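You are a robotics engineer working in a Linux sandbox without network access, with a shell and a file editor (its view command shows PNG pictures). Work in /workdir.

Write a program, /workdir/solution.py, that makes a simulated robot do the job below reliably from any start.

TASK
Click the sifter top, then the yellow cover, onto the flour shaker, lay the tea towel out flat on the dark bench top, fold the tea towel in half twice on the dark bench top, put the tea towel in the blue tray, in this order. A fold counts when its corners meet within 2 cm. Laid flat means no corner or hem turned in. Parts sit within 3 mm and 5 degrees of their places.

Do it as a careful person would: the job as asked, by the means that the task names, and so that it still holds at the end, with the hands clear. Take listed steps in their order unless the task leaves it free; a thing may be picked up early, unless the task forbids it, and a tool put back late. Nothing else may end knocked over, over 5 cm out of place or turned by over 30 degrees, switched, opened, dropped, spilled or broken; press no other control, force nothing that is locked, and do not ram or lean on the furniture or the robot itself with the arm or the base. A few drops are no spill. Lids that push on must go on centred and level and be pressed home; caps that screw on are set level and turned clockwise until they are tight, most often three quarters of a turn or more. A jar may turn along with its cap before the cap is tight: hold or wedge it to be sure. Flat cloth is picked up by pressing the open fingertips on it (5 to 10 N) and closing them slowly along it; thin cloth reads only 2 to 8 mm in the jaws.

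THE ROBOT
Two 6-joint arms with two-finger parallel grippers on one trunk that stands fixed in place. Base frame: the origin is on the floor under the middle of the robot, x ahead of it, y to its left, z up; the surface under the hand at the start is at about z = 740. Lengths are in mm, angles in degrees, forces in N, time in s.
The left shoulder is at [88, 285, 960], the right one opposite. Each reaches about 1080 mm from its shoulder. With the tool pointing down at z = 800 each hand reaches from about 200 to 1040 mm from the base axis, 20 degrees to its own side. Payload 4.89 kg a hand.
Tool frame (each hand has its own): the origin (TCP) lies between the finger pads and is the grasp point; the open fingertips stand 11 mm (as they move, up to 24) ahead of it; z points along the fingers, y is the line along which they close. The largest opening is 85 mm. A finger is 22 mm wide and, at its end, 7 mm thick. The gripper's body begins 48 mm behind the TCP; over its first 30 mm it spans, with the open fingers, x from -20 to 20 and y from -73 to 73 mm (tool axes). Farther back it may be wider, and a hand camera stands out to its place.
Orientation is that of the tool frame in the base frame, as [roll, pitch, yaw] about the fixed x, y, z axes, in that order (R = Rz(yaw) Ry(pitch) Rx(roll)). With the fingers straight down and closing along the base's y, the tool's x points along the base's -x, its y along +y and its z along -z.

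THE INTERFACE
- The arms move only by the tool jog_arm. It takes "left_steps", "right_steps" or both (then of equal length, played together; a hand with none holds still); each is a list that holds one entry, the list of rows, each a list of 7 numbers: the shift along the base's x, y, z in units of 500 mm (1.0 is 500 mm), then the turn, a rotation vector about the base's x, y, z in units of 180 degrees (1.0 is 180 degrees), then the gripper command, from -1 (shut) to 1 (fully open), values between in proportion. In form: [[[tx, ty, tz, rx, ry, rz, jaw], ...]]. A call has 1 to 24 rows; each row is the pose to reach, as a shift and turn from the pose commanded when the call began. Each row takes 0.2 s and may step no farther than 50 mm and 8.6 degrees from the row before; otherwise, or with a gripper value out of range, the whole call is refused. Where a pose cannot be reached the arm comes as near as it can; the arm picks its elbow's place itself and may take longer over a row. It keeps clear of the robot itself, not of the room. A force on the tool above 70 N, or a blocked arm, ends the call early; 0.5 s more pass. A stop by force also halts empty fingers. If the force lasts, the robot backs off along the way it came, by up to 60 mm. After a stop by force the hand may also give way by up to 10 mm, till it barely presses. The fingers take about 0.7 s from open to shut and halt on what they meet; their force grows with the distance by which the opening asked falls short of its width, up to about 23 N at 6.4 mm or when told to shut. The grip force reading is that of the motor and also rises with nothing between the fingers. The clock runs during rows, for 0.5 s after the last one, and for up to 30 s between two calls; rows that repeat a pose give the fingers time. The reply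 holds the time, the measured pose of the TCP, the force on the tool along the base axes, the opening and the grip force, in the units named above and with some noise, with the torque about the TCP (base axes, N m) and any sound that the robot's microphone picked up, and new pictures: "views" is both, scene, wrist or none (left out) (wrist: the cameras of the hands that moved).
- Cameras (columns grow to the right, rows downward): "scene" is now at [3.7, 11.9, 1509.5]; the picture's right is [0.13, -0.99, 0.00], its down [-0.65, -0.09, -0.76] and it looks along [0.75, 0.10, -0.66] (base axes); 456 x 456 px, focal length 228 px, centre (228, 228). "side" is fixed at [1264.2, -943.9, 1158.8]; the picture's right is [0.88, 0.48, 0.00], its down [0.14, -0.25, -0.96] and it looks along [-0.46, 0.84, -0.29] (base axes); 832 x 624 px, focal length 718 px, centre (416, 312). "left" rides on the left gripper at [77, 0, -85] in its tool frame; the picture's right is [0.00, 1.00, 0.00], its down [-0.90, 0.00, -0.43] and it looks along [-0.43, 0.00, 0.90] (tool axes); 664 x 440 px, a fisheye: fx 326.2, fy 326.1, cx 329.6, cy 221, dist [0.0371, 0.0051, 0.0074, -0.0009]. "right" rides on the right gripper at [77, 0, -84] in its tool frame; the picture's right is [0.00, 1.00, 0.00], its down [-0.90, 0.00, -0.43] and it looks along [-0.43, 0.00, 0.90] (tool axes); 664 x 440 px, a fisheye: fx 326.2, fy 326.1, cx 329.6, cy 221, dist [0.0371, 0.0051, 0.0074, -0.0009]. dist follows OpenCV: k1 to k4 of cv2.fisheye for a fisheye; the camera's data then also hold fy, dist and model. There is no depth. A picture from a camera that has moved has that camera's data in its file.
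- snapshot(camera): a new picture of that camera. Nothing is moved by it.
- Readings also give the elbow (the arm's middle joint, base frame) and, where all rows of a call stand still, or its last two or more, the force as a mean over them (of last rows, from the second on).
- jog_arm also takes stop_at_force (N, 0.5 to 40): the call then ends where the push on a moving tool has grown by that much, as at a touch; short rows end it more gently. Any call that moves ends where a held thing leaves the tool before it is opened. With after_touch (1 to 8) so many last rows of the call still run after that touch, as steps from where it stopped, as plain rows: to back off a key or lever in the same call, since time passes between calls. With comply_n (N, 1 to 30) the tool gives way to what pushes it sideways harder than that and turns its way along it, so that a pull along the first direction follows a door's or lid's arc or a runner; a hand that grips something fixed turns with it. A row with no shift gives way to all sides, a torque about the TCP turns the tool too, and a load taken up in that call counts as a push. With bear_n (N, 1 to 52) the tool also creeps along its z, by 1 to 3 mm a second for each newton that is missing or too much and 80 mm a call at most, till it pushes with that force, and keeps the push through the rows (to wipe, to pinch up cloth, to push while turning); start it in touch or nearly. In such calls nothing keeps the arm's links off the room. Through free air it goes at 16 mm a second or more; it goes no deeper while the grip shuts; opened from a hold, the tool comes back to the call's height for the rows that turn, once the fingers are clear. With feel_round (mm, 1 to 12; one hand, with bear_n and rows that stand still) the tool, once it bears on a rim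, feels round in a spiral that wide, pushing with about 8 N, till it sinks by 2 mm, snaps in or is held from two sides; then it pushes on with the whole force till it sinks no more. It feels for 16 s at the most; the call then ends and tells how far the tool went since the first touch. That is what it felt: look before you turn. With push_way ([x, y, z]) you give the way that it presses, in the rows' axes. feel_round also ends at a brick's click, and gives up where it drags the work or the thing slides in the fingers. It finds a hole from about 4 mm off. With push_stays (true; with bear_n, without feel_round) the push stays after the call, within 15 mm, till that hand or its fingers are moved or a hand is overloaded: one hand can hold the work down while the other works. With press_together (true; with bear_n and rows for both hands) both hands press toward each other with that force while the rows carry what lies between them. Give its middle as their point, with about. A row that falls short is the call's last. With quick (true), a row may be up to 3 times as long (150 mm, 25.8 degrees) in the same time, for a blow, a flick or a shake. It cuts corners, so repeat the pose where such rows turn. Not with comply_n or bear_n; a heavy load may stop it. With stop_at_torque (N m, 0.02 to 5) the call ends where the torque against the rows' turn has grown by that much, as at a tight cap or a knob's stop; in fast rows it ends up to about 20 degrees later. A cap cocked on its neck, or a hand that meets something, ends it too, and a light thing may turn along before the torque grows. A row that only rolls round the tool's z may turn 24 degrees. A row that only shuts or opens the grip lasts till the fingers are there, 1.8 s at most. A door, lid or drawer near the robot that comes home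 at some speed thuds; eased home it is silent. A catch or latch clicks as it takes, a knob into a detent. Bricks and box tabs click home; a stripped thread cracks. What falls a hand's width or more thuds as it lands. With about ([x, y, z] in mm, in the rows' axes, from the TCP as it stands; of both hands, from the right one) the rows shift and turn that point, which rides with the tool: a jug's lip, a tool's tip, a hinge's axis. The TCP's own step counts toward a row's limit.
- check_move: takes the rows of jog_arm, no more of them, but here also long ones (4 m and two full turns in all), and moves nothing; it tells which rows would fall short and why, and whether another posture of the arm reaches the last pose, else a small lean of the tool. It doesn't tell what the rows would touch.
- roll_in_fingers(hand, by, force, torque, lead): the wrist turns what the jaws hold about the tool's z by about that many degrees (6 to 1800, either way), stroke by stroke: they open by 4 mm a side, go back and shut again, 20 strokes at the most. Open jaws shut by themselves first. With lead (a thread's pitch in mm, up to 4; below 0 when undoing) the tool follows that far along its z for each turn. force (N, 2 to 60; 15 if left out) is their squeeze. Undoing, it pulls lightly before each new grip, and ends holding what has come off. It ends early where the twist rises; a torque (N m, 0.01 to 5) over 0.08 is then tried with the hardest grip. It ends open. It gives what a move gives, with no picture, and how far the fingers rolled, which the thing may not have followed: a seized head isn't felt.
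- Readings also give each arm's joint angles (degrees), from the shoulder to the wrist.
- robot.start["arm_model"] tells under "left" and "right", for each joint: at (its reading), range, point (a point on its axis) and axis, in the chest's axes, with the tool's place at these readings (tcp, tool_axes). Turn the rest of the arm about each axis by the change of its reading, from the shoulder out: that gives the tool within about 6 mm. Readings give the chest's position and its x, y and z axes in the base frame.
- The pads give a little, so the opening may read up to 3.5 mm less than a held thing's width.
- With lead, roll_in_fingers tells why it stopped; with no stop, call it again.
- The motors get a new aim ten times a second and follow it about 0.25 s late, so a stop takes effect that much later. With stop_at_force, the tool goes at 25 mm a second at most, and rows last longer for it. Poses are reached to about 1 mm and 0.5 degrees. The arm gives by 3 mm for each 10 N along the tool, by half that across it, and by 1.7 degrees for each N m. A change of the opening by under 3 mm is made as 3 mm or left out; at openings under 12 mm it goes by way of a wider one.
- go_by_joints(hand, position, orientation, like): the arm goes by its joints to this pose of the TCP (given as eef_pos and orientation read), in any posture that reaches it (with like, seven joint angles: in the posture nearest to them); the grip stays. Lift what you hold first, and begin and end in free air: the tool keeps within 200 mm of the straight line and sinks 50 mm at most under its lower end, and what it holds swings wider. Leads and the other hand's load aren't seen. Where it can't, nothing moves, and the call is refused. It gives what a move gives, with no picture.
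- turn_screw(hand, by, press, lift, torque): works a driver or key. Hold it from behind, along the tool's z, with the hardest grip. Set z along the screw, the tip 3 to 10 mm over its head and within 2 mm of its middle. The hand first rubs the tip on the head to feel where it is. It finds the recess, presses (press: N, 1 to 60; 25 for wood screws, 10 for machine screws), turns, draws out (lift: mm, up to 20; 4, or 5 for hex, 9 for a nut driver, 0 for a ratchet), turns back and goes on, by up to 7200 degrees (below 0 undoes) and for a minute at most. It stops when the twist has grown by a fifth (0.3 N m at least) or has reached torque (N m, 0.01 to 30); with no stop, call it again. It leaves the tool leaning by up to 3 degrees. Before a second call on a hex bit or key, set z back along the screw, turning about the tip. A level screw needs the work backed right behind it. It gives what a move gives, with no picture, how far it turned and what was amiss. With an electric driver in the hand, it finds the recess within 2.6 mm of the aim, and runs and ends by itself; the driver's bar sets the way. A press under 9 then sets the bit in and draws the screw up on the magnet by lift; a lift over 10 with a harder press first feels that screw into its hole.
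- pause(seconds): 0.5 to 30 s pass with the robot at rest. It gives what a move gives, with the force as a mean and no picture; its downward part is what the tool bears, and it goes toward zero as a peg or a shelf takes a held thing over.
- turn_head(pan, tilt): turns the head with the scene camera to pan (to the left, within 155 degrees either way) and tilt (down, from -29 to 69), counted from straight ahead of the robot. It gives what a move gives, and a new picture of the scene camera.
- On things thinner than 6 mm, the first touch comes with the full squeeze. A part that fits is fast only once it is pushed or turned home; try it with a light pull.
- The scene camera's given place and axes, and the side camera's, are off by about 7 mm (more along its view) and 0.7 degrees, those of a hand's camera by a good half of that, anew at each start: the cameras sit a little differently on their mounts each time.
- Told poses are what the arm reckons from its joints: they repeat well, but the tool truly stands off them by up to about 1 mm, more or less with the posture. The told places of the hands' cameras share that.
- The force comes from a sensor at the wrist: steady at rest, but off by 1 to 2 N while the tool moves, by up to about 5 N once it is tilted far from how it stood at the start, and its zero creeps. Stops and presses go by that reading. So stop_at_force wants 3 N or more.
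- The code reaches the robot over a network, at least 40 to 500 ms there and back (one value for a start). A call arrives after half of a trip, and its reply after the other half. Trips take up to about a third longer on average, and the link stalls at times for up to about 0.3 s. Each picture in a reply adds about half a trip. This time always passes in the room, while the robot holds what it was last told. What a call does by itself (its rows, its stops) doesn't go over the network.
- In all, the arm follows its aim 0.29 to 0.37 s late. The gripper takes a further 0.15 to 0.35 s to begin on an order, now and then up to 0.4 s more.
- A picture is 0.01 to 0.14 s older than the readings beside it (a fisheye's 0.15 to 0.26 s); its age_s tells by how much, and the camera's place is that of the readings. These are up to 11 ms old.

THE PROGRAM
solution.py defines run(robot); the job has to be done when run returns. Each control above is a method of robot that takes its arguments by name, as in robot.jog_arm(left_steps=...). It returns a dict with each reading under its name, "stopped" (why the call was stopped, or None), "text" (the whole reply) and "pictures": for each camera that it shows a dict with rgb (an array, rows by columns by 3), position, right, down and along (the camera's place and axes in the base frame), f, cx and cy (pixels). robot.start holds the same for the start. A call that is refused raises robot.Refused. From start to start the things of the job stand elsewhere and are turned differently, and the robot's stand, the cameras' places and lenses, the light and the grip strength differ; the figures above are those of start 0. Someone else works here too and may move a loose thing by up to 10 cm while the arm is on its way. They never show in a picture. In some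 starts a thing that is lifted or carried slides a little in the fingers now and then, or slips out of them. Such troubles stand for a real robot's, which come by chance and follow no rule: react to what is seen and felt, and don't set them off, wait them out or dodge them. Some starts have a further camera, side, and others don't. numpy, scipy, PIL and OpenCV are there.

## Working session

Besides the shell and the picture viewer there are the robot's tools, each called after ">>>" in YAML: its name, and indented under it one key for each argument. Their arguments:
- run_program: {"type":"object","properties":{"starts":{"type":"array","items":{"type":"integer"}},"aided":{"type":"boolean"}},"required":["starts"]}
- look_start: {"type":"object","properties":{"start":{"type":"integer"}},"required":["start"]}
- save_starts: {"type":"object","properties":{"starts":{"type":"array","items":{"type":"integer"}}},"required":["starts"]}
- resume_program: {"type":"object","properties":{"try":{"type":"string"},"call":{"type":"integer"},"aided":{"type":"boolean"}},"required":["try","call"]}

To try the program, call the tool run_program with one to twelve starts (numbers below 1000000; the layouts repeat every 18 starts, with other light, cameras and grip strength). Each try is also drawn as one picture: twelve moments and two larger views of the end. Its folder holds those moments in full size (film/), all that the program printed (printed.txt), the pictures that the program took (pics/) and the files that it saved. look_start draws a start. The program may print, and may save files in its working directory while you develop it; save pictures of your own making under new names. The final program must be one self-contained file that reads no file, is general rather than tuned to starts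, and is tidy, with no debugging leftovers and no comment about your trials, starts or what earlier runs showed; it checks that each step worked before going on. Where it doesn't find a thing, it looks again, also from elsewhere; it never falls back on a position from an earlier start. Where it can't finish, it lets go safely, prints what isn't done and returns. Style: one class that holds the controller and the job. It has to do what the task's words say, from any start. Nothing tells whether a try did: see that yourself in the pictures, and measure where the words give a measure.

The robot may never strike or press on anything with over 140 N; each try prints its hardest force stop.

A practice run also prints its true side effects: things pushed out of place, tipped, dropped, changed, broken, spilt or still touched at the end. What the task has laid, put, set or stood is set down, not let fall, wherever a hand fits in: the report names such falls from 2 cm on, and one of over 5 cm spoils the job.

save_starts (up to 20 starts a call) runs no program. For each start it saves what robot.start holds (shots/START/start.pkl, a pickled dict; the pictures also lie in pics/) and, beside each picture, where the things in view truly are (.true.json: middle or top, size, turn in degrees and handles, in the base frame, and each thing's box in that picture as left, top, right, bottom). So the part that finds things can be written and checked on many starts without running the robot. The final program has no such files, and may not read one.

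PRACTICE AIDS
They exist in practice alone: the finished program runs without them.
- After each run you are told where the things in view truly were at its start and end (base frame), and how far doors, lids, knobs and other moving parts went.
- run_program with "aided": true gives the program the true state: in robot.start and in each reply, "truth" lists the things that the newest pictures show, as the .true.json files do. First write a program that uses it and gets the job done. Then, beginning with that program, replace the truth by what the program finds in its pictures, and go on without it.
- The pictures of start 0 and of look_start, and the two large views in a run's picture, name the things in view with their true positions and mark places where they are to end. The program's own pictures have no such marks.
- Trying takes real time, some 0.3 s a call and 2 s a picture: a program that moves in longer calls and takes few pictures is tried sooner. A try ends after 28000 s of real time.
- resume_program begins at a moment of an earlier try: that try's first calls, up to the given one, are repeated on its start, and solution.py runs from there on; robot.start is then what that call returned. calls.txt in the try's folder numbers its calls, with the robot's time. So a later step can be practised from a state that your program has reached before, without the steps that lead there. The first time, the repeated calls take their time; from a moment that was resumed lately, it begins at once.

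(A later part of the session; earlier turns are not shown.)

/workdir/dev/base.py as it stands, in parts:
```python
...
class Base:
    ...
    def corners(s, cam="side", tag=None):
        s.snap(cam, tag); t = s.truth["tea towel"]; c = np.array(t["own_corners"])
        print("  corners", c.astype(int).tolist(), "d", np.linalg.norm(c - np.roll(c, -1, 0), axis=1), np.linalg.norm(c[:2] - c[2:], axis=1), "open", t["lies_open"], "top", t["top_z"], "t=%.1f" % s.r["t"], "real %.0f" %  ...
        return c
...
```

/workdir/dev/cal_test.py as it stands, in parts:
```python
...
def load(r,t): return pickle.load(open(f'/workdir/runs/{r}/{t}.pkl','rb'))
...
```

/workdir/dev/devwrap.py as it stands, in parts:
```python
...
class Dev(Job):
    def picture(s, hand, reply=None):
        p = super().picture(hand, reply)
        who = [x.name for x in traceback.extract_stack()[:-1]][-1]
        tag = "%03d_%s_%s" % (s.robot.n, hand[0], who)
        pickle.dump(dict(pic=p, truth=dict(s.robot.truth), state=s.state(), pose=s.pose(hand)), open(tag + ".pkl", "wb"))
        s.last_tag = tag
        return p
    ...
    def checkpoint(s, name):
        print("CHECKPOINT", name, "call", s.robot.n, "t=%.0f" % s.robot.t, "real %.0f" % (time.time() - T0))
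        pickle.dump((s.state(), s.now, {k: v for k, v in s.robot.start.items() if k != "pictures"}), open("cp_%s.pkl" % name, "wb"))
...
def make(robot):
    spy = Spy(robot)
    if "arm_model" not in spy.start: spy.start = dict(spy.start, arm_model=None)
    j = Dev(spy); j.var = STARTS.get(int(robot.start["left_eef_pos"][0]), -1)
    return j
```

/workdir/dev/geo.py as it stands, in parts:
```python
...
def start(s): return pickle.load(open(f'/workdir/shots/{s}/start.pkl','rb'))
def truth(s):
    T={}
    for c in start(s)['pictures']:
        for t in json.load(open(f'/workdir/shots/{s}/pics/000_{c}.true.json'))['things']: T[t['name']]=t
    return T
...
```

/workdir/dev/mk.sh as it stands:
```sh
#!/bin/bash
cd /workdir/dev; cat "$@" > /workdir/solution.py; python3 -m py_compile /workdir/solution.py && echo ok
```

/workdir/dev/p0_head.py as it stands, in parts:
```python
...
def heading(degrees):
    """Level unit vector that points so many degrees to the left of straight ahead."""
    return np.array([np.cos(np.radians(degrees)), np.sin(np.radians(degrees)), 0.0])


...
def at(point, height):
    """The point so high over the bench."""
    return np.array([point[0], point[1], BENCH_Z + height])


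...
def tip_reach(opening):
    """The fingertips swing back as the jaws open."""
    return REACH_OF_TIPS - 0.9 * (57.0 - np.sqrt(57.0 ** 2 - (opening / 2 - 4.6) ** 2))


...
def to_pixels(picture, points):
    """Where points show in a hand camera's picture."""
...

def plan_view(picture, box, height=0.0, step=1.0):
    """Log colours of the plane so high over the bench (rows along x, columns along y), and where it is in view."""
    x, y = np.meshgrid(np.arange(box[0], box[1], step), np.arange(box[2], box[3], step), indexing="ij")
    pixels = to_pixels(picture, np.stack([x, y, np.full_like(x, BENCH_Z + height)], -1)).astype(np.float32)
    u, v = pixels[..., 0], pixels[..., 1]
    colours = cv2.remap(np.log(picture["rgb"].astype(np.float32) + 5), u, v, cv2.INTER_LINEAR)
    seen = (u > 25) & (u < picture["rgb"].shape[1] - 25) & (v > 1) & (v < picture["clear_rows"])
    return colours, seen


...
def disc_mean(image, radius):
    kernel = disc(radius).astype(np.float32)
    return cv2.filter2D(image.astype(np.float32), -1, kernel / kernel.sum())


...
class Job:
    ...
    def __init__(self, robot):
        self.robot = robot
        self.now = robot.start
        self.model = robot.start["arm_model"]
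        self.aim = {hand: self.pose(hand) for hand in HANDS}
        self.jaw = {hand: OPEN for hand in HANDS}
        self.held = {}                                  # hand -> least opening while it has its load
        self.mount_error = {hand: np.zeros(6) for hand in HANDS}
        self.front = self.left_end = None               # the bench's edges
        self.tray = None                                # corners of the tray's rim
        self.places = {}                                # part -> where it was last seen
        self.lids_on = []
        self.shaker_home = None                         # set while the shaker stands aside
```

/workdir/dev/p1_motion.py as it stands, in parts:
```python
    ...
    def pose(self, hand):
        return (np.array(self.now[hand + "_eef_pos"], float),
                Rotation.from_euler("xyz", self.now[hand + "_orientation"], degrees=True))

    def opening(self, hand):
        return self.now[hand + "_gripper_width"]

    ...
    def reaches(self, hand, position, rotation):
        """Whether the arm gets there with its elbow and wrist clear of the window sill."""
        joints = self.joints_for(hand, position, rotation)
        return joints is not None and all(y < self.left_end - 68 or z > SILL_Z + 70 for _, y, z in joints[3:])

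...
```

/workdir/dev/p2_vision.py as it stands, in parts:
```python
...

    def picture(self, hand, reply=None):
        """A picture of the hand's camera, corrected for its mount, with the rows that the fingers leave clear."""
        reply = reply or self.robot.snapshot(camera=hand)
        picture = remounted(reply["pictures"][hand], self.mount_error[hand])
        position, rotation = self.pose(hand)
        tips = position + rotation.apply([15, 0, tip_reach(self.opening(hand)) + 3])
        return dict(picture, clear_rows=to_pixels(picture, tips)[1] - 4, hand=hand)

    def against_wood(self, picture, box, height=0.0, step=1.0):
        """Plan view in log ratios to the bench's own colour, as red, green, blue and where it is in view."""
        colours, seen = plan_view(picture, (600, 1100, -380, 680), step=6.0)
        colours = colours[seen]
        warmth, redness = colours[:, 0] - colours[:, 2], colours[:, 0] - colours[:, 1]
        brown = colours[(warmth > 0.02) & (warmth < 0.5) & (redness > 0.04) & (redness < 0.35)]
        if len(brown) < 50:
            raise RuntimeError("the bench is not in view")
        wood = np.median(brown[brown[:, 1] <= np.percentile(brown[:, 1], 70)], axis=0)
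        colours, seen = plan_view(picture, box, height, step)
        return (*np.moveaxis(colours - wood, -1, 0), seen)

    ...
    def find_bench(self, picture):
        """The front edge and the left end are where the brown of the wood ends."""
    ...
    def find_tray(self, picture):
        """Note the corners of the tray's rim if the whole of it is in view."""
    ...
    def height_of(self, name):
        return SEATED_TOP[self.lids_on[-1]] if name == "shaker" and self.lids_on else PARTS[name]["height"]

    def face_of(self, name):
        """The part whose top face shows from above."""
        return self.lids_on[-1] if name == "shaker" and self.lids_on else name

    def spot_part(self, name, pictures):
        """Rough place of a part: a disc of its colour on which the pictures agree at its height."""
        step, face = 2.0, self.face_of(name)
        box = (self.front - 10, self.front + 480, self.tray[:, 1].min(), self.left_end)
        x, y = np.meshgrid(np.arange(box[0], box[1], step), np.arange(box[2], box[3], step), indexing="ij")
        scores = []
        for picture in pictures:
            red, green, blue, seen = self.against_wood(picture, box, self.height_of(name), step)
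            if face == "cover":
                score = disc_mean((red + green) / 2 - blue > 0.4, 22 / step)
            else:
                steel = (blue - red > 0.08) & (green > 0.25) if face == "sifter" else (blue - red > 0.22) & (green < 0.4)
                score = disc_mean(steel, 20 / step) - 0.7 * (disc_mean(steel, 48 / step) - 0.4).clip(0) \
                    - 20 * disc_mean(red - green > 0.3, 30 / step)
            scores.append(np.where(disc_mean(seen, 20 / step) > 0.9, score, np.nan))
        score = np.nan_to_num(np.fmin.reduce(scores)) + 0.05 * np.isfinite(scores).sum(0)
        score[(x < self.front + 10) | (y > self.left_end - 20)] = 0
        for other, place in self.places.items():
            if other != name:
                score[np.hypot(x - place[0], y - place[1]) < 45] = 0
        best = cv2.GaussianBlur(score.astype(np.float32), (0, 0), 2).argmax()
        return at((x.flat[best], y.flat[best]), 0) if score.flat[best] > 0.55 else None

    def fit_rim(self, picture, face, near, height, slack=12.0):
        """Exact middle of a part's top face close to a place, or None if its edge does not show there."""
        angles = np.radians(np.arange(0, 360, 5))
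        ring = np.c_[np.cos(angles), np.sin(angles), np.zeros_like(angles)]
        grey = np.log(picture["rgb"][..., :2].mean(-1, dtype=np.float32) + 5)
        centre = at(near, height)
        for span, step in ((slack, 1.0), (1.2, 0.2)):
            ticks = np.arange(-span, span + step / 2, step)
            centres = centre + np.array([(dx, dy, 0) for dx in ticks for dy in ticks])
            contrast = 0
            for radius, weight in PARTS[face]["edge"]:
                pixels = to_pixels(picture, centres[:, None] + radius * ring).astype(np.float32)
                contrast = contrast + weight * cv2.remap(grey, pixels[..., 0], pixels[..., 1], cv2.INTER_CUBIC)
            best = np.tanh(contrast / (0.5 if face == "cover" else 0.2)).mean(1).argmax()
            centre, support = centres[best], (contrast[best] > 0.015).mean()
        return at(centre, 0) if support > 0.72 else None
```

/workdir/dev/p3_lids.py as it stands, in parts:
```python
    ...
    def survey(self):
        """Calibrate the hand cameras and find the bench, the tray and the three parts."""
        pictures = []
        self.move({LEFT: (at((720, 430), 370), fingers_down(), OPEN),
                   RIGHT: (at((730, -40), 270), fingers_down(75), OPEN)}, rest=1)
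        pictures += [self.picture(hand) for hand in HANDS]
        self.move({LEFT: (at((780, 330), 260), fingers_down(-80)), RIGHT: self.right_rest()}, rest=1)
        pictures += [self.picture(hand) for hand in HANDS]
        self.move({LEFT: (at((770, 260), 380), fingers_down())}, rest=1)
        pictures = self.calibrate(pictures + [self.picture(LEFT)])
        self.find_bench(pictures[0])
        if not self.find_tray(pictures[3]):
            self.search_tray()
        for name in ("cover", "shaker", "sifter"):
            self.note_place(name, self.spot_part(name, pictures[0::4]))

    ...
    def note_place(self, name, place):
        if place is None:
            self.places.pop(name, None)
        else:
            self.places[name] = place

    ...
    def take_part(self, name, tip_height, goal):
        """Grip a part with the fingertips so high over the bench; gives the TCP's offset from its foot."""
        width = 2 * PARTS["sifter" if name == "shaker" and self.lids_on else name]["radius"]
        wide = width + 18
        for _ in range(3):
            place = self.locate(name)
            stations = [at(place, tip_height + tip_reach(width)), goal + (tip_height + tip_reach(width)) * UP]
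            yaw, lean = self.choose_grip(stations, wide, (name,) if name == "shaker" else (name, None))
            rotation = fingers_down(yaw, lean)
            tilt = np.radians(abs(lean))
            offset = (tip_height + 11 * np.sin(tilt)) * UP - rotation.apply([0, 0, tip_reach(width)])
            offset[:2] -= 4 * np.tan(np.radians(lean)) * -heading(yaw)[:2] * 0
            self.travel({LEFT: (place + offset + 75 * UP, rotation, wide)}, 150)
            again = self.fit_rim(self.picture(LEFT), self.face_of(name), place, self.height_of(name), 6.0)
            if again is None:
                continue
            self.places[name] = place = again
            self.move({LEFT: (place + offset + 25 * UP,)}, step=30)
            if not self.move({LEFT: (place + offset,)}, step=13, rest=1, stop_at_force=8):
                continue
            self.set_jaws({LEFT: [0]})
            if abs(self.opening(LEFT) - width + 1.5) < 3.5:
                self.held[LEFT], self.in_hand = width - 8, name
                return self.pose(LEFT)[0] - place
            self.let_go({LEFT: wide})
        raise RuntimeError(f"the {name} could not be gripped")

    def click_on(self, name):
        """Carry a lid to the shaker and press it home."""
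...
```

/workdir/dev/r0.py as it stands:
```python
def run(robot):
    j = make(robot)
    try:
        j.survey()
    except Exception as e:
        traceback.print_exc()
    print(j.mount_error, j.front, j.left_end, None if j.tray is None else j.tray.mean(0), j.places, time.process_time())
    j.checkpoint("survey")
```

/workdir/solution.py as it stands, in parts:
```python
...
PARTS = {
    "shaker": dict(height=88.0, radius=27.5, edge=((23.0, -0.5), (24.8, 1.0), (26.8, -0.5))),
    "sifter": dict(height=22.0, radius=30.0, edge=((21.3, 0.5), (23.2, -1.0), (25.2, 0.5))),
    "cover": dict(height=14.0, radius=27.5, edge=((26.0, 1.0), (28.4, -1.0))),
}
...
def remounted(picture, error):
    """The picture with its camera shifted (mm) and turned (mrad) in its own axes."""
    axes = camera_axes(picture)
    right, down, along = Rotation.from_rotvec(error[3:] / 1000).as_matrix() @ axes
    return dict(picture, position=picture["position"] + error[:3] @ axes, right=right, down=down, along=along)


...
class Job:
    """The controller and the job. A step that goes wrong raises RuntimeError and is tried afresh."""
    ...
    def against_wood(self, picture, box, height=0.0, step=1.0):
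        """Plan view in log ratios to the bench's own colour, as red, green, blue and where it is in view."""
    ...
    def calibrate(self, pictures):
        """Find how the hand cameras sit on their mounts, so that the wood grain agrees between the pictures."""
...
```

View /workdir/tmp/a.png

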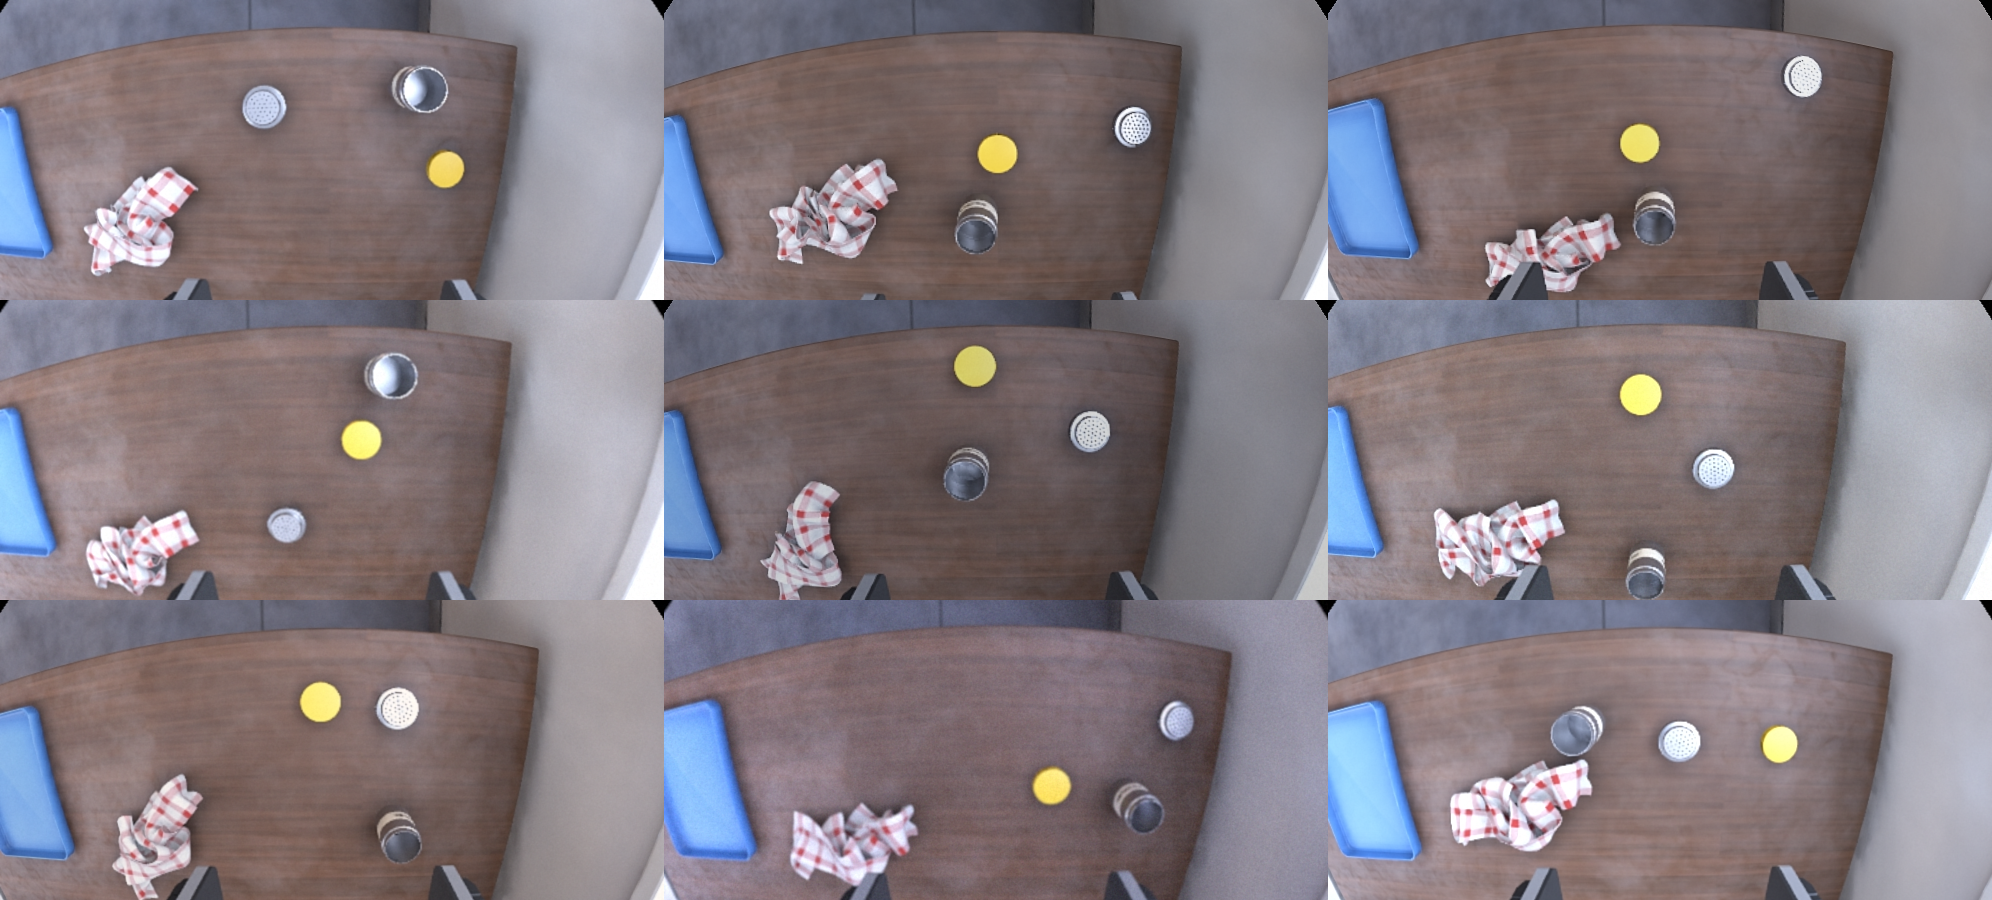

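```bash
cd /workdir && cat > dev/sv.py <<'EOF'
import glob,pickle,cv2,numpy as np,sys,importlib
sys.path.insert(0,'/workdir'); sys.path.insert(0,'/workdir/dev')
import solution as S
from geo import start, truth
np.set_printoptions(precision=2, suppress=True, linewidth=200)
class R: pass
def survey(s):
    d=glob.glob(f'/workdir/runs/0[01][90]_start{s}')[-1]
    fs=sorted(glob.glob(d+'/*_survey.pkl'),key=lambda f:f.split('/')[-1]); fs=[f for f in fs if 'cp_' not in f][-5:]
    P=[pickle.load(open(f,'rb'))['pic'] for f in fs]
    r=R(); r.start=start(s); j=S.Job(r)
    import os
    c=f'/workdir/tmp/cal{s}.pkl'
    if os.path.exists(c): j.mount_error=pickle.load(open(c,'rb')); P=[S.remounted(p,j.mount_error[p['hand']]) for p in P]
    else: P=j.calibrate(P); pickle.dump(j.mount_error,open(c,'wb'))
    return j,P,truth(s)
EOF
cd dev && python3 - <<'EOF'
from sv import *
for s in range(18):
    j,P,T=survey(s)
    out=[]
    for n,tn in (('cover','shaker cover'),('sifter','sifter top'),('shaker','flour shaker')):
        c=T[tn]['centre']
        for k in (0,4):
            r,g,b,seen=j.against_wood(P[k],(c[0]-12,c[0]+12,c[1]-12,c[1]+12),S.PARTS[n]['height'])
            out.append('%5.2f %5.2f %5.2f'%(np.median(g),np.median(r-g),np.median(b-g))+(' ' if seen.all() else 'x'))
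    print('%2d'%s,' | '.join(out))
EOF
```

```text
 0  0.68 -0.04 -0.65  |  0.63 -0.03 -0.84  |  0.63 -0.21  0.13  |  0.81 -0.16  0.01  | -0.10 -0.22  0.18  | -0.15 -0.21  0.18 
 1  0.84 -0.05 -0.79  |  0.84 -0.14 -0.37  |  0.84 -0.19  0.08  |  0.33 -0.20  0.13  |  0.04 -0.21  0.17  | -0.24 -0.21  0.18 
 2  0.83 -0.12 -0.67  |  0.81 -0.15 -0.37  |  0.85 -0.18  0.05  |  0.74 -0.18  0.05  | -0.17 -0.19  0.16  | -0.33 -0.19  0.15 
 3  0.81 -0.15 -0.61  |  0.83 -0.14 -0.36  |  0.61 -0.19  0.12  |  0.62 -0.20  0.13  |  0.34 -0.23  0.17  | -0.13 -0.22  0.18 
 4  0.86 -0.17 -0.67  |  0.73 -0.17 -0.16  |  0.59 -0.19  0.12  |  0.59 -0.20  0.12  | -0.31 -0.18  0.15x | -0.45 -0.14  0.11x
 5  0.90 -0.12 -0.60  |  0.89 -0.15 -0.27  |  0.89 -0.18  0.03  |  0.83 -0.17  0.03  |  0.18 -0.23  0.18  | -0.40 -0.21  0.15 
 6  0.75 -0.10 -0.72  |  0.74 -0.11 -0.57  |  0.78 -0.17  0.03  |  0.71 -0.18  0.05  |  0.05 -0.22  0.17  | -0.50 -0.20  0.16 
 7  0.82 -0.13 -0.64  |  0.79 -0.13 -0.23  |  0.75 -0.20  0.06  |  0.79 -0.14  0.01  | -0.08 -0.19  0.15x | -0.23 -0.18  0.14 
 8  0.76 -0.06 -0.53  |  0.70 -0.09 -0.42  |  0.46 -0.19  0.13  |  0.53 -0.19  0.11  | -0.25 -0.21  0.17  | -0.26 -0.19  0.16 
 9  0.87 -0.13 -0.71  |  0.88 -0.15 -0.62  |  0.90 -0.17 -0.00  |  0.88 -0.18  0.01  | -0.05 -0.21  0.17  | -0.17 -0.20  0.16 
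10  0.64 -0.02 -0.74  |  0.57 -0.01 -0.88  |  0.62 -0.20  0.13  |  0.80 -0.18  0.03  |  0.06 -0.22  0.18  | -0.19 -0.19  0.16 
11  0.84 -0.14 -0.57  |  0.83 -0.16 -0.26  |  0.84 -0.18  0.04  |  0.82 -0.17  0.03  | -0.17 -0.21  0.17x | -0.42 -0.17  0.13 
12  0.81 -0.11 -0.64  |  0.81 -0.16 -0.31  |  0.60 -0.20  0.13  |  0.76 -0.19  0.06  | -0.05 -0.20  0.16x | -0.12 -0.21  0.17 
13  0.72 -0.04 -0.83  |  0.72 -0.05 -0.78  |  0.84 -0.17  0.04  |  0.84 -0.16 -0.01  | -0.03 -0.21  0.17x | -0.22 -0.20  0.16 
14  0.80 -0.07 -0.75  |  0.76 -0.13 -0.43  |  0.59 -0.21  0.13  |  0.26 -0.19  0.11  | -0.26 -0.19  0.16  | -0.48 -0.17  0.14 
15  0.73 -0.15 -0.39  |  0.77 -0.13 -0.34  |  0.71 -0.19  0.02  |  0.77 -0.17  0.02  |  0.12 -0.23  0.18  | -0.20 -0.22  0.16 
16  0.80 -0.14 -0.59  |  0.70 -0.16 -0.25  |  0.78 -0.18  0.04  |  0.70 -0.16  0.01  | -0.26 -0.20  0.15  | -0.45 -0.16  0.10 
17  0.78 -0.21 -0.42  |  0.74 -0.21 -0.22  |  0.74 -0.21  0.09  |  0.74 -0.21  0.06  |  0.28 -0.23  0.17  | -0.33 -0.21  0.16 
```

```bash
cd /workdir/dev && python3 - <<'EOF'
s=open('p2_vision.py').read()
a=s.index("    def spot_part"); b=s.index("    def fit_rim")
s=s[:a]+'''    def spot_part(self, name, pictures):
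        """Rough place of a part: a disc of its colour on which the pictures agree at its height."""
        step, face = 2.0, self.face_of(name)
        box = (self.front, self.front + 500, self.tray[:, 1].max(), self.left_end)
        x, y = np.meshgrid(np.arange(box[0], box[1], step), np.arange(box[2], box[3], step), indexing="ij")
        total, views, darkest = 0.0, 0, np.inf
        for picture in pictures:
            red, green, blue, seen = self.against_wood(picture, box, self.height_of(name), step)
            if face == "cover":
                alike = (green > 0.35) & (green - blue > 0.1) & (red - green < 0.1)
            else:
                alike = (np.abs(blue - red - 0.32) < 0.22) & (red - green < -0.08)
            in_view = disc_mean(seen, 20 / step) > 0.9
            share = disc_mean(alike, 26 / step) - 10 * disc_mean(red - green > 0.25, 22 / step)
            total, views = total + in_view * share, views + in_view
            darkest = np.minimum(darkest, np.where(in_view, disc_mean(green, 14 / step), np.inf))
        score = total / np.maximum(views, 1) - 0.1 * (views < len(pictures))
        score[(darkest > 0.12) == (face == "shaker")] -= 0.3
        for other, place in self.places.items():
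            if other != name:
                score[np.hypot(x - place[0], y - place[1]) < 45] = 0
        best = cv2.GaussianBlur(score.astype(np.float32), (0, 0), 2).argmax()
        return at((x.flat[best], y.flat[best]), 0) if score.flat[best] > 0.6 else None

'''+s[b:]
open('p2_vision.py','w').write(s)
s=open('p1_motion.py').read()
s=s.replace("self.left_end - 68","self.left_end - 76")
open('p1_motion.py','w').write(s)
EOF
./mk.sh p0_head.py p1_motion.py p2_vision.py p3_lids.py devwrap.py r0.py
sed -i 's/if score.flat\[best\] > 0.6 else None/if [print("%.2f"%score.flat[best],end=" ")] and score.flat[best] > 0.6 else None/' ../solution.py
python3 - <<'EOF'
from sv import *
for s in range(18):
    j,P,T=survey(s)
    j.find_bench(P[0]); j.find_tray(P[3])
    print('%2d'%s,j.front,j.left_end,end=' ')
    for n,tn in (('cover','shaker cover'),('sifter','sifter top'),('shaker','flour shaker')):
        c=np.array(T[tn]['centre'])
        p=j.spot_part(n,P[0::4]); j.note_place(n,p)
        print(None if p is None else (p-c)[:2],end=' | ')
    print()
EOF
```

```text
ok
 0 577.5 697.5 0.98 [ 2.5  -1.71] | 1.00 [1.5  2.29] | 1.00 [ 2.5  -5.71] | 
 1 575.5 699.5 1.00 [ 0.5  -0.14] | 1.00 [-1.5  -4.14] | 0.94 [  7.5  262.86] | 
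 2 576.5 796.5 1.00 [ 0.5  -1.38] | 1.00 [ 1.5  -8.38] | 0.97 [  4.5  320.62] | 
 3 575.5 696.5 1.00 [-1.5  -0.08] | 1.00 [-5.5  -1.08] | 0.99 [-1.5  -4.08] | 
 4 577.5 747.5 1.00 [ 0.5 -0.8] | 1.00 [-3.5 -0.8] | 0.95 [-115.5  151.2] | 
 5 576.5 699.5 1.00 [0.5  1.12] | 1.00 [ 1.5  -2.88] | 0.97 [ 81.5  275.12] | 
 6 574.5 799.5 1.00 [-2.5   1.63] | 1.00 [-3.5  -3.37] | 0.99 [-2.5   0.63] | 
 7 574.5 699.5 0.99 [-1.5  2.7] | 1.00 [-3.5 -1.3] | 0.94 [-97.5 254.7] | 
 8 576.5 797.5 0.99 [ 2.5  -0.59] | 1.00 [-2.5  -5.59] | 1.00 [ 0.5  -1.59] | 
 9 576.5 696.5 1.00 [ 1.5  -0.87] | 1.00 [ 0.5  -5.87] | 0.98 [-4.5  -3.87] | 
10 574.5 696.5 0.96 [-3.5  -0.71] | 1.00 [-3.5   0.29] | 1.00 [-5.5  -2.71] | 
11 575.5 749.5 1.00 [-0.5   1.66] | 1.00 [0.5  3.66] | 0.95 [ -6.5  179.66] | 
12 576.5 697.5 1.00 [ 1.5  -0.51] | 1.00 [-4.5  -5.51] | 0.94 [-45.5  284.49] | 
13 576.5 748.5 0.99 [ 1.5  -1.05] | 1.00 [-1.5   0.95] | 0.91 [-94.5  238.95] | 
14 576.5 796.5 1.00 [-0.5  -1.05] | 1.00 [ 0.5  -8.05] | 0.95 [ 36.5  112.95] | 
15 577.5 798.5 1.00 [0.5  0.66] | 1.00 [-1.5  -0.34] | 0.98 [-0.5   3.66] | 
16 575.5 798.5 1.00 [-1.5  -0.57] | 1.00 [-2.5  -2.57] | 0.96 [ 20.5  170.43] | 
17 576.5 699.5 1.00 [0.5  1.03] | 1.00 [1.5  2.03] | 0.98 [-1.5   3.03] | 
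```

```bash
cd /workdir/dev && python3 - <<'EOF'
s=open('p2_vision.py').read()
s=s.replace('''            share = disc_mean(alike, 26 / step) - 10 * disc_mean(red - green > 0.25, 22 / step)
''','''            share = (disc_mean(alike, 26 / step) - 2 * (disc_mean(alike, 60 / step) - 0.42).clip(0)
                     - 10 * disc_mean(red - green > 0.25, 22 / step))
''')
open('p2_vision.py','w').write(s)
EOF
./mk.sh p0_head.py p1_motion.py p2_vision.py p3_lids.py devwrap.py r0.py
python3 - <<'EOF'
s=open('../solution.py').read()
s=s.replace('''        return at((x.flat[best], y.flat[best]), 0) if score''','''        print("%.2f/%.2f"%(score.flat[best],score[np.hypot(x-x.flat[best],y-y.flat[best])>45].max()),end=" ")
        return at((x.flat[best], y.flat[best]), 0) if score''')
open('../solution.py','w').write(s)
EOF
python3 - <<'EOF'
from sv import *
for s in range(18):
    j,P,T=survey(s)
    j.find_bench(P[0]); j.find_tray(P[3])
    print('%2d'%s,j.front,j.left_end,end=' ')
    for n,tn in (('cover','shaker cover'),('sifter','sifter top'),('shaker','flour shaker')):
        c=np.array(T[tn]['centre'])
        p=j.spot_part(n,P[0::4]); j.note_place(n,p)
        print(None if p is None else (p-c)[:2].round(),end=' | ')
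    print()
EOF
```

```text
ok
 0 577.5 697.5 0.98/0.00 [ 2. -2.] | 1.00/0.71 [2. 0.] | 1.00/0.74 [ 2. -6.] | 
 1 575.5 699.5 1.00/0.00 [ 0. -0.] | 1.00/0.74 [-2. -4.] | 0.98/0.77 [-2. -1.] | 
 2 576.5 796.5 1.00/0.00 [ 0. -1.] | 1.00/0.63 [ 2. -8.] | 0.97/0.76 [-4. -1.] | 
 3 575.5 696.5 1.00/0.00 [-2. -0.] | 1.00/0.74 [-6. -1.] | 0.99/0.75 [ 0. -4.] | 
 4 577.5 747.5 1.00/0.07 [ 0. -1.] | 1.00/0.77 [-4. -1.] | 0.76/0.75 [-12.  -7.] | 
 5 576.5 699.5 1.00/0.09 [0. 1.] | 1.00/0.72 [ 2. -3.] | 0.98/0.75 [-2.  1.] | 
 6 574.5 799.5 1.00/0.00 [-2.  2.] | 1.00/0.74 [-4. -3.] | 0.99/0.77 [-2.  1.] | 
 7 574.5 699.5 0.99/0.05 [-2.  3.] | 1.00/0.70 [-4. -1.] | 0.86/0.74 [-10.  -1.] | 
 8 576.5 797.5 0.99/0.03 [ 2. -1.] | 1.00/0.73 [-2. -6.] | 1.00/0.76 [ 0. -2.] | 
 9 576.5 696.5 1.00/0.00 [ 2. -1.] | 0.93/0.70 [ 0. -4.] | 0.98/0.74 [-4. -4.] | 
10 574.5 696.5 0.96/0.00 [-4. -1.] | 1.00/0.67 [-4.  0.] | 1.00/0.75 [-6. -3.] | 
11 575.5 749.5 1.00/0.04 [-0.  2.] | 0.77/0.70 [-8.  6.] | 0.98/0.77 [-6. -0.] | 
12 576.5 697.5 1.00/0.00 [ 2. -1.] | 1.00/0.73 [-4. -6.] | 0.90/0.77 [-6. -4.] | 
13 576.5 748.5 0.99/0.00 [ 2. -1.] | 0.83/0.75 [6. 3.] | 0.90/0.74 [-4. -3.] | 
14 576.5 796.5 1.00/0.00 [-0. -1.] | 1.00/0.65 [ 0. -8.] | 0.97/0.78 [-4. -5.] | 
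15 577.5 798.5 1.00/0.07 [0. 1.] | 0.96/0.91 [ -30. -132.] | 0.77/0.69 [-130. -328.] | 
16 575.5 798.5 1.00/0.00 [-2. -1.] | 0.91/0.75 [-8.  1.] | 0.97/0.74 [-4. -4.] | 
17 576.5 699.5 1.00/0.08 [0. 1.] | 0.92/0.95 [4. 2.] | 0.98/0.75 [-2.  3.] | 
```

```bash
cd /workdir/dev && python3 - <<'EOF'
from sv import *
rows=[]
for s in (4,11,15,17):
    j,P,T=survey(s)
    j.find_bench(P[0]); j.find_tray(P[3])
    box=(j.front,j.front+440,j.tray[:,1].max(),j.tray[:,1].max()+820)
    row=[]
    for h in (22,88):
      for p in P[0::4]:
        c,seen=S.plan_view(p,box,h,2.0)
        red,green,blue,seen=j.against_wood(p,box,h,2.0)
        alike=(np.abs(blue - red - 0.32) < 0.22) & (red - green < -0.08)
        im=(np.exp(c)-5).clip(0,255).astype(np.uint8)[:,:,::-1].copy()
        im[alike&seen,1]=255
        im[~seen]//=2
        row.append(im[:220,:410])
    rows.append(np.hstack(row))
cv2.imwrite('../tmp/a.png',np.vstack(rows))
EOF
```

```text
(no output)
```

View /workdir/tmp/a.png

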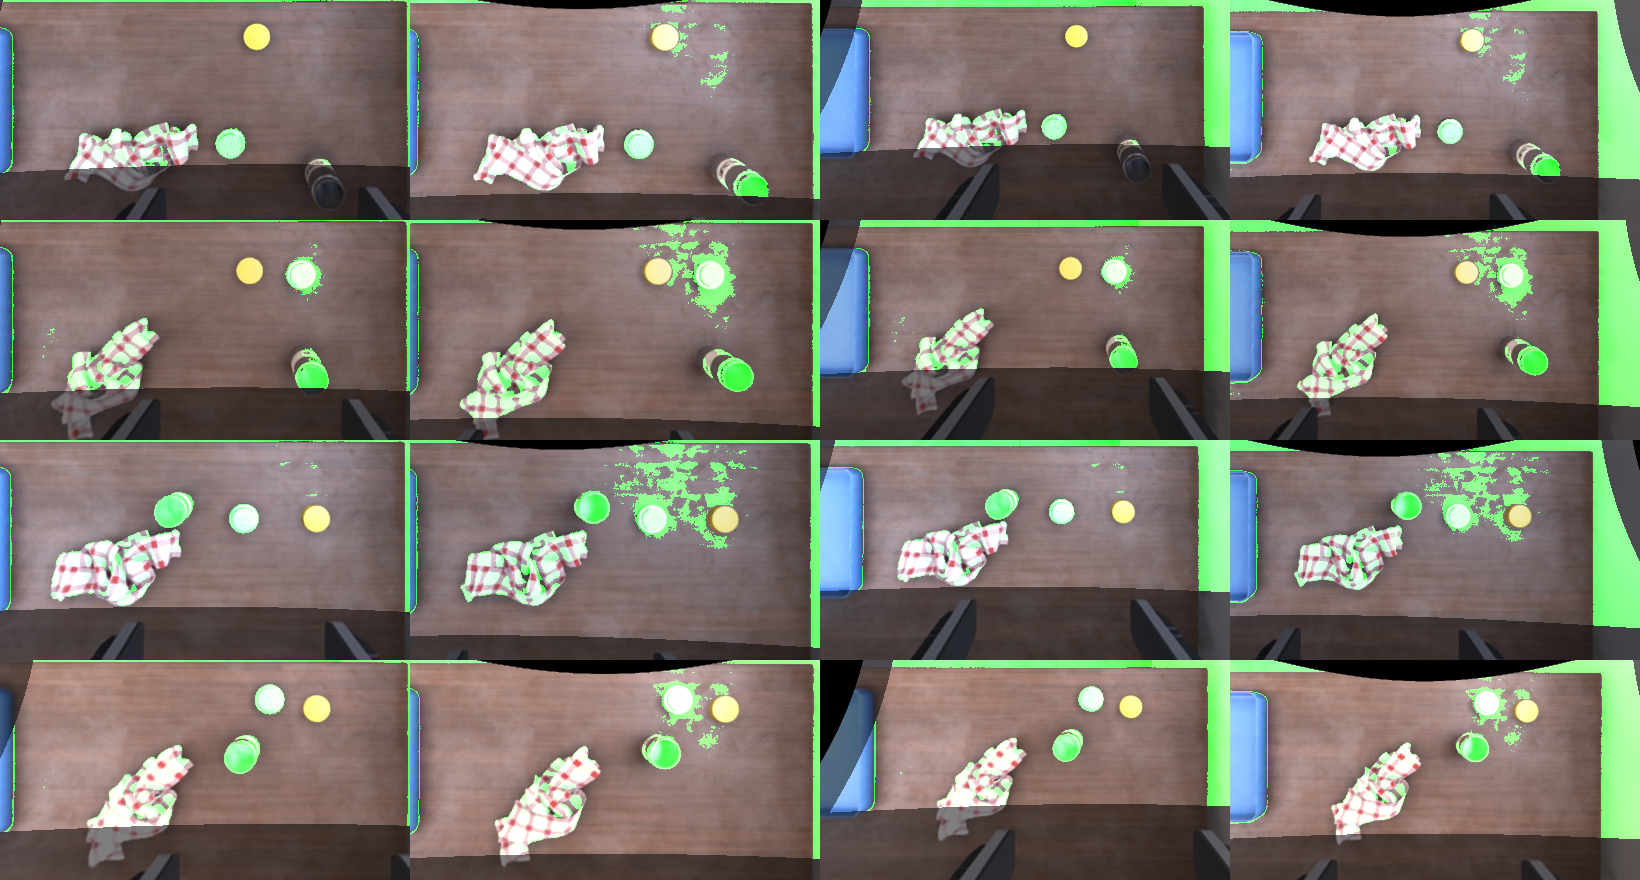

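```bash
cd /workdir/dev && python3 - <<'EOF'
from sv import *
ims=[]
for s in (2,7,14,15):
    j,P,T=survey(s)
    d=glob.glob(f'/workdir/runs/0[01][90]_start{s}')[-1]
    f=sorted(glob.glob(d+'/*_l_survey.pkl'))[-1]
    pos,rot=pickle.load(open(f,'rb'))['pose']
    p=P[4]; im=p['rgb'][:,:,::-1].copy()
    for y in (-42.5,42.5):
      for x in (-11,11):
        for z in (11,-10,-25):
            uv=S.to_pixels(p,pos+rot.apply([x,y,z])); cv2.circle(im,tuple(int(a) for a in uv),2,(0,255,0),-1)
    ims.append(im)
cv2.imwrite('../tmp/a.png',np.vstack([np.hstack(ims[:2]),np.hstack(ims[2:])]))
EOF
```

```text
(no output)
```

View /workdir/tmp/a.png

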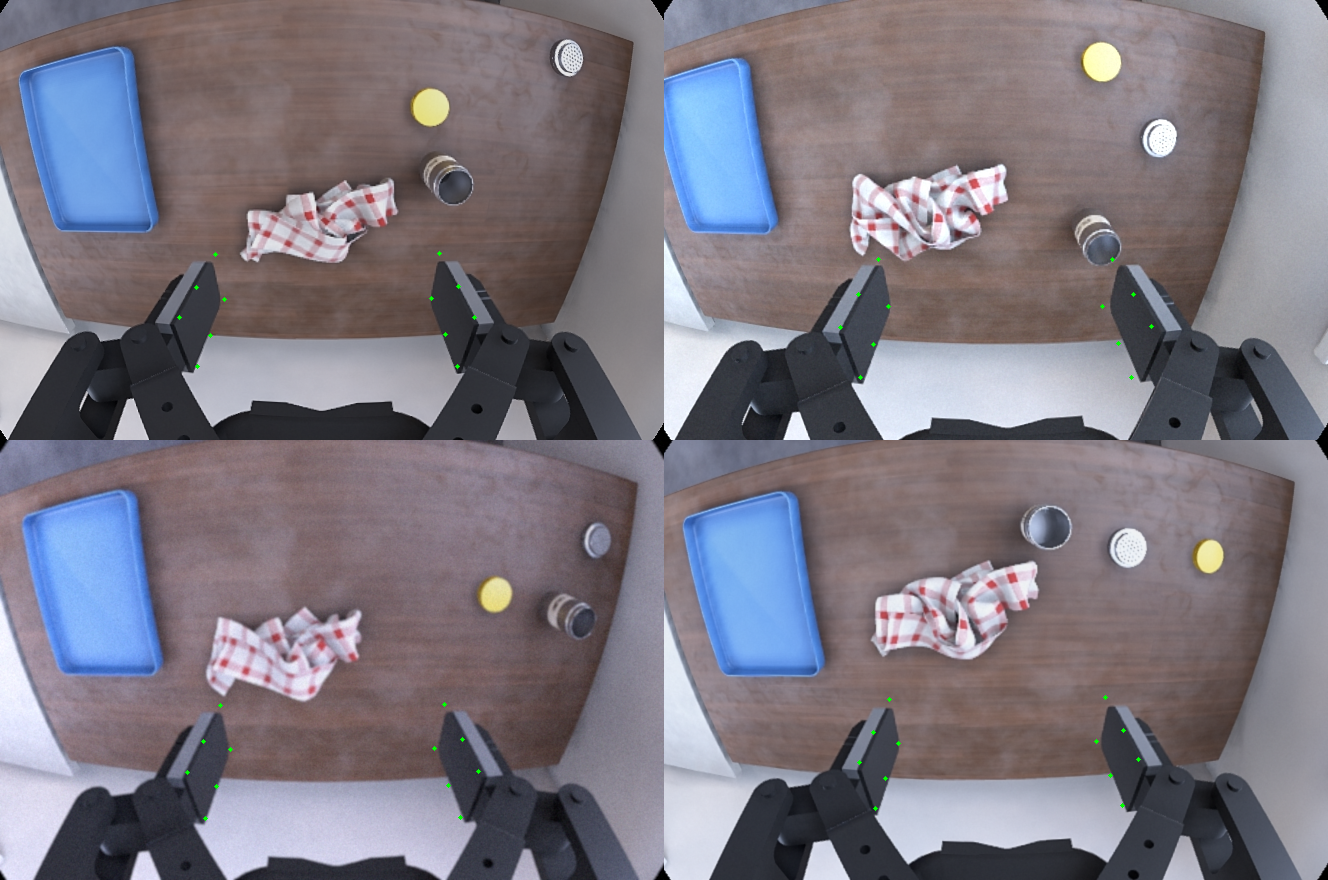

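```bash
cd /workdir/dev && python3 - <<'EOF'
s=open('p2_vision.py').read()
a=s.index("    def picture"); b=s.index("    def against_wood")
s=s[:a]+'''    def picture(self, hand):
        """A picture of the hand's camera, corrected for its mount, with a mask of what the fingers leave clear."""
        picture = remounted(self.robot.snapshot(camera=hand)["pictures"][hand], self.mount_error[hand])
        return dict(picture, hand=hand, clear=clear_of_fingers(picture, *self.pose(hand), self.opening(hand)))

'''+s[b:]
s=s.replace("alike = (np.abs(blue - red - 0.32) < 0.22) & (red - green < -0.08)","alike = ((blue - red > 0.21) | (green > 0.55)) & (blue - red < 0.54) & (red - green < -0.08)")
open('p2_vision.py','w').write(s)
s=open('p0_head.py').read()
s=s.replace('''    seen = (u > 25) & (u < picture["rgb"].shape[1] - 25) & (v > 1) & (v < picture["clear_rows"])
    return colours, seen
''','''    return colours, cv2.remap(picture["clear"], u, v, cv2.INTER_NEAREST) > 0
''')
s=s.replace('''def plan_view(''','''def clear_of_fingers(picture, position, rotation, opening):
    """Mask of the pixels that show the room, not the hand itself or the lens's dark corners."""
    rows, columns = picture["rgb"].shape[:2]
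    clear = cv2.circle(np.zeros((rows, columns), np.uint8), (columns // 2, rows // 2), 350, 1, -1)
    clear[:2] = clear[-55:] = clear[:, :3] = clear[:, -3:] = 0
    half, tip = opening / 2, tip_reach(opening) + 3
    profile = [(half - 3, tip), (half + 13, tip), (half + 36, -24), (80, -52), (10, -52), (half - 5, -25)]
    for side in (-1, 1):
        finger = position + rotation.apply([(x, side * y, z) for x in (-14, 14) for y, z in profile])
        cv2.fillConvexPoly(clear, cv2.convexHull(to_pixels(picture, finger).astype(np.int32)), 0)
    return clear


def plan_view(''')
open('p0_head.py','w').write(s)
s=open('devwrap.py').read()
s=s.replace("def picture(s, hand, reply=None):","def picture(s, hand):").replace("super().picture(hand, reply)","super().picture(hand)")
open('devwrap.py','w').write(s)
s=open('sv.py').read()
s=s.replace("    P=[pickle.load(open(f,'rb'))['pic'] for f in fs]","    D=[pickle.load(open(f,'rb')) for f in fs]; P=[dict(d['pic'],clear=S.clear_of_fingers(d['pic'],*d['pose'],85)) for d in D]")
open('sv.py','w').write(s)
EOF
./mk.sh p0_head.py p1_motion.py p2_vision.py p3_lids.py devwrap.py r0.py
python3 - <<'EOF'
s=open('../solution.py').read()
s=s.replace('''        return at((x.flat[best], y.flat[best]), 0) if score''','''        print("%.2f/%.2f"%(score.flat[best],score[np.hypot(x-x.flat[best],y-y.flat[best])>45].max()),end=" ")
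        return at((x.flat[best], y.flat[best]), 0) if score''')
open('../solution.py','w').write(s)
EOF
python3 - <<'EOF'
from sv import *
ims=[]
for s in range(18):
    j,P,T=survey(s)
    j.find_bench(P[0]); j.find_tray(P[3])
    print('%2d'%s,j.front,j.left_end,end=' ')
    for n,tn in (('cover','shaker cover'),('shaker','flour shaker'),('sifter','sifter top')):
        c=np.array(T[tn]['centre'])
        p=j.spot_part(n,P[0::4]); j.note_place(n,p)
        print(None if p is None else (p-c)[:2].round(),end=' | ')
    print()
    if s in (2,7,14,15):
        im=P[4]['rgb'][:,:,::-1].copy(); im[P[4]['clear']==0,1]=160; ims.append(im)
cv2.imwrite('../tmp/a.png',np.vstack([np.hstack(ims[:2]),np.hstack(ims[2:])]))
EOF
```

```text
ok
 0 577.5 697.5 0.98/0.00 [ 2. -2.] | 0.97/0.81 [ 2. -4.] | 1.00/0.66 [2. 0.] | 
 1 575.5 699.5 1.00/0.03 [ 0. -0.] | 0.95/0.77 [-2. -1.] | 1.00/0.75 [ 0. -4.] | 
 2 576.5 796.5 1.00/0.00 [ 0. -1.] | 0.89/0.65 [-4. -1.] | 1.00/0.58 [ 2. -8.] | 
 3 575.5 696.5 1.00/0.00 [-2. -0.] | 0.95/0.79 [-2. -2.] | 1.00/0.64 [-6. -1.] | 
 4 577.5 747.5 0.99/0.08 [ 0. -1.] | 0.77/0.71 [-4. -9.] | 1.00/0.55 [-2. -1.] | 
 5 576.5 699.5 1.00/0.09 [0. 1.] | 0.95/0.78 [-0.  1.] | 0.99/0.63 [ 2. -3.] | 
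 6 574.5 799.5 1.00/0.00 [-2.  2.] | 0.93/0.76 [-2.  1.] | 0.99/0.74 [-4. -3.] | 
 7 574.5 699.5 0.99/0.08 [-2.  3.] | 0.92/0.81 [-4.  1.] | 0.99/0.68 [-2. -1.] | 
 8 576.5 797.5 0.99/0.06 [ 2. -1.] | 0.90/0.64 [ 0. -2.] | 0.99/0.60 [-0. -6.] | 
 9 576.5 696.5 1.00/0.07 [ 2. -1.] | 0.95/0.56 [-0. -4.] | 1.00/0.71 [ 2. -6.] | 
10 574.5 696.5 0.97/0.00 [-2. -1.] | 0.94/0.81 [-4. -3.] | 1.00/0.70 [-4.  0.] | 
11 575.5 749.5 1.00/0.07 [-0.  2.] | 0.93/0.77 [-4. -0.] | 0.99/0.68 [0. 2.] | 
12 576.5 697.5 1.00/0.00 [ 2. -1.] | 0.94/0.80 [-4. -2.] | 1.00/0.66 [-4. -6.] | 
13 576.5 748.5 0.99/0.00 [ 2. -1.] | 0.96/0.82 [-2. -1.] | 1.00/0.77 [ 0. -1.] | 
14 576.5 796.5 1.00/0.00 [-0. -1.] | 0.92/0.80 [-2. -3.] | 1.00/0.61 [ 0. -8.] | 
15 577.5 798.5 1.00/0.08 [0. 1.] | 0.95/0.71 [-0.  4.] | 1.00/0.66 [-2. -2.] | 
16 575.5 798.5 1.00/0.00 [-2. -1.] | 0.88/0.62 [-4. -2.] | 1.00/0.74 [-2. -5.] | 
17 576.5 699.5 1.00/0.08 [0. 1.] | 0.96/0.64 [0. 3.] | 1.00/0.70 [2. 2.] | 
```

View /workdir/tmp/a.png

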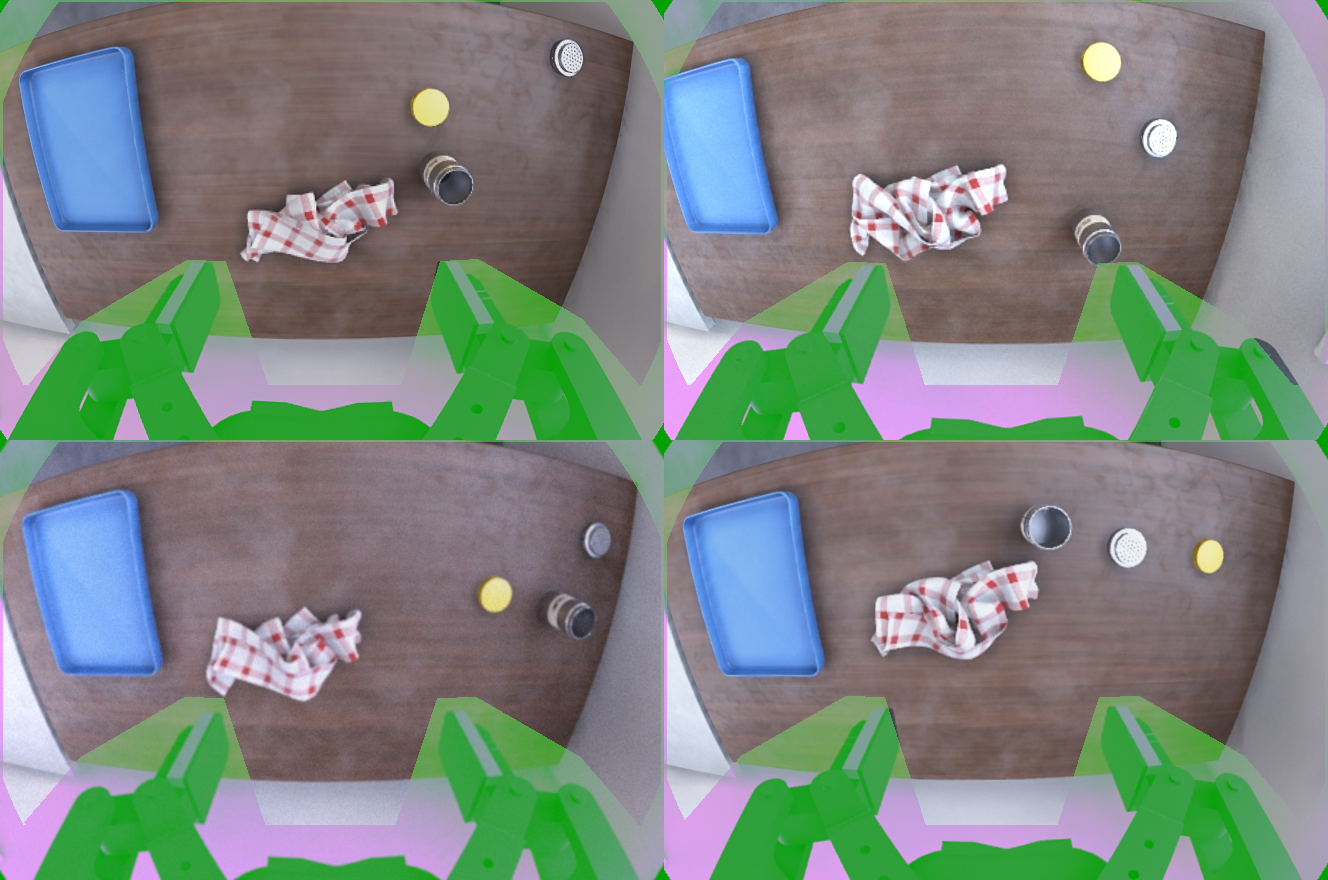

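```bash
cd /workdir/dev && python3 - <<'EOF'
s=open('p2_vision.py').read()
s=s.replace('''                     - 10 * disc_mean(red - green > 0.25, 22 / step))
''','''                     - 10 * disc_mean(red - green > 0.25, 22 / step) - 0.15 * (y > self.left_end - 70))
''')
open('p2_vision.py','w').write(s)
s=open('p3_lids.py').read()
s=s.replace('''            offset[:2] -= 4 * np.tan(np.radians(lean)) * -heading(yaw)[:2] * 0
''','')
s=s.replace('(name,) if name == "shaker" else (name, None)','(name,)')
s=s.replace("at((770, 260), 380)","at((780, 290), 380)")
open('p3_lids.py','w').write(s)
s=open('p0_head.py').read()
s=s.replace("        self.lids_on = []\n","        self.lids_on = []\n        self.in_hand = None                             # the part that the left hand took last\n")
open('p0_head.py','w').write(s)
EOF
cat > r1.py <<'EOF'
def run(robot):
    j = make(robot)
    j.survey()
    T = j.robot.truth
    print(j.front, j.left_end, j.tray.mean(0), j.places, time.process_time())
    for n in ("sifter", "cover"):
        j.click_on(n)
        print({k: (v["centre"], v.get("tilt")) for k, v in T.items() if k in ("sifter top", "shaker cover", "flour shaker")})
    j.checkpoint("lids")
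EOF
./mk.sh p0_head.py p1_motion.py p2_vision.py p3_lids.py devwrap.py r1.py
```

```text
ok
```

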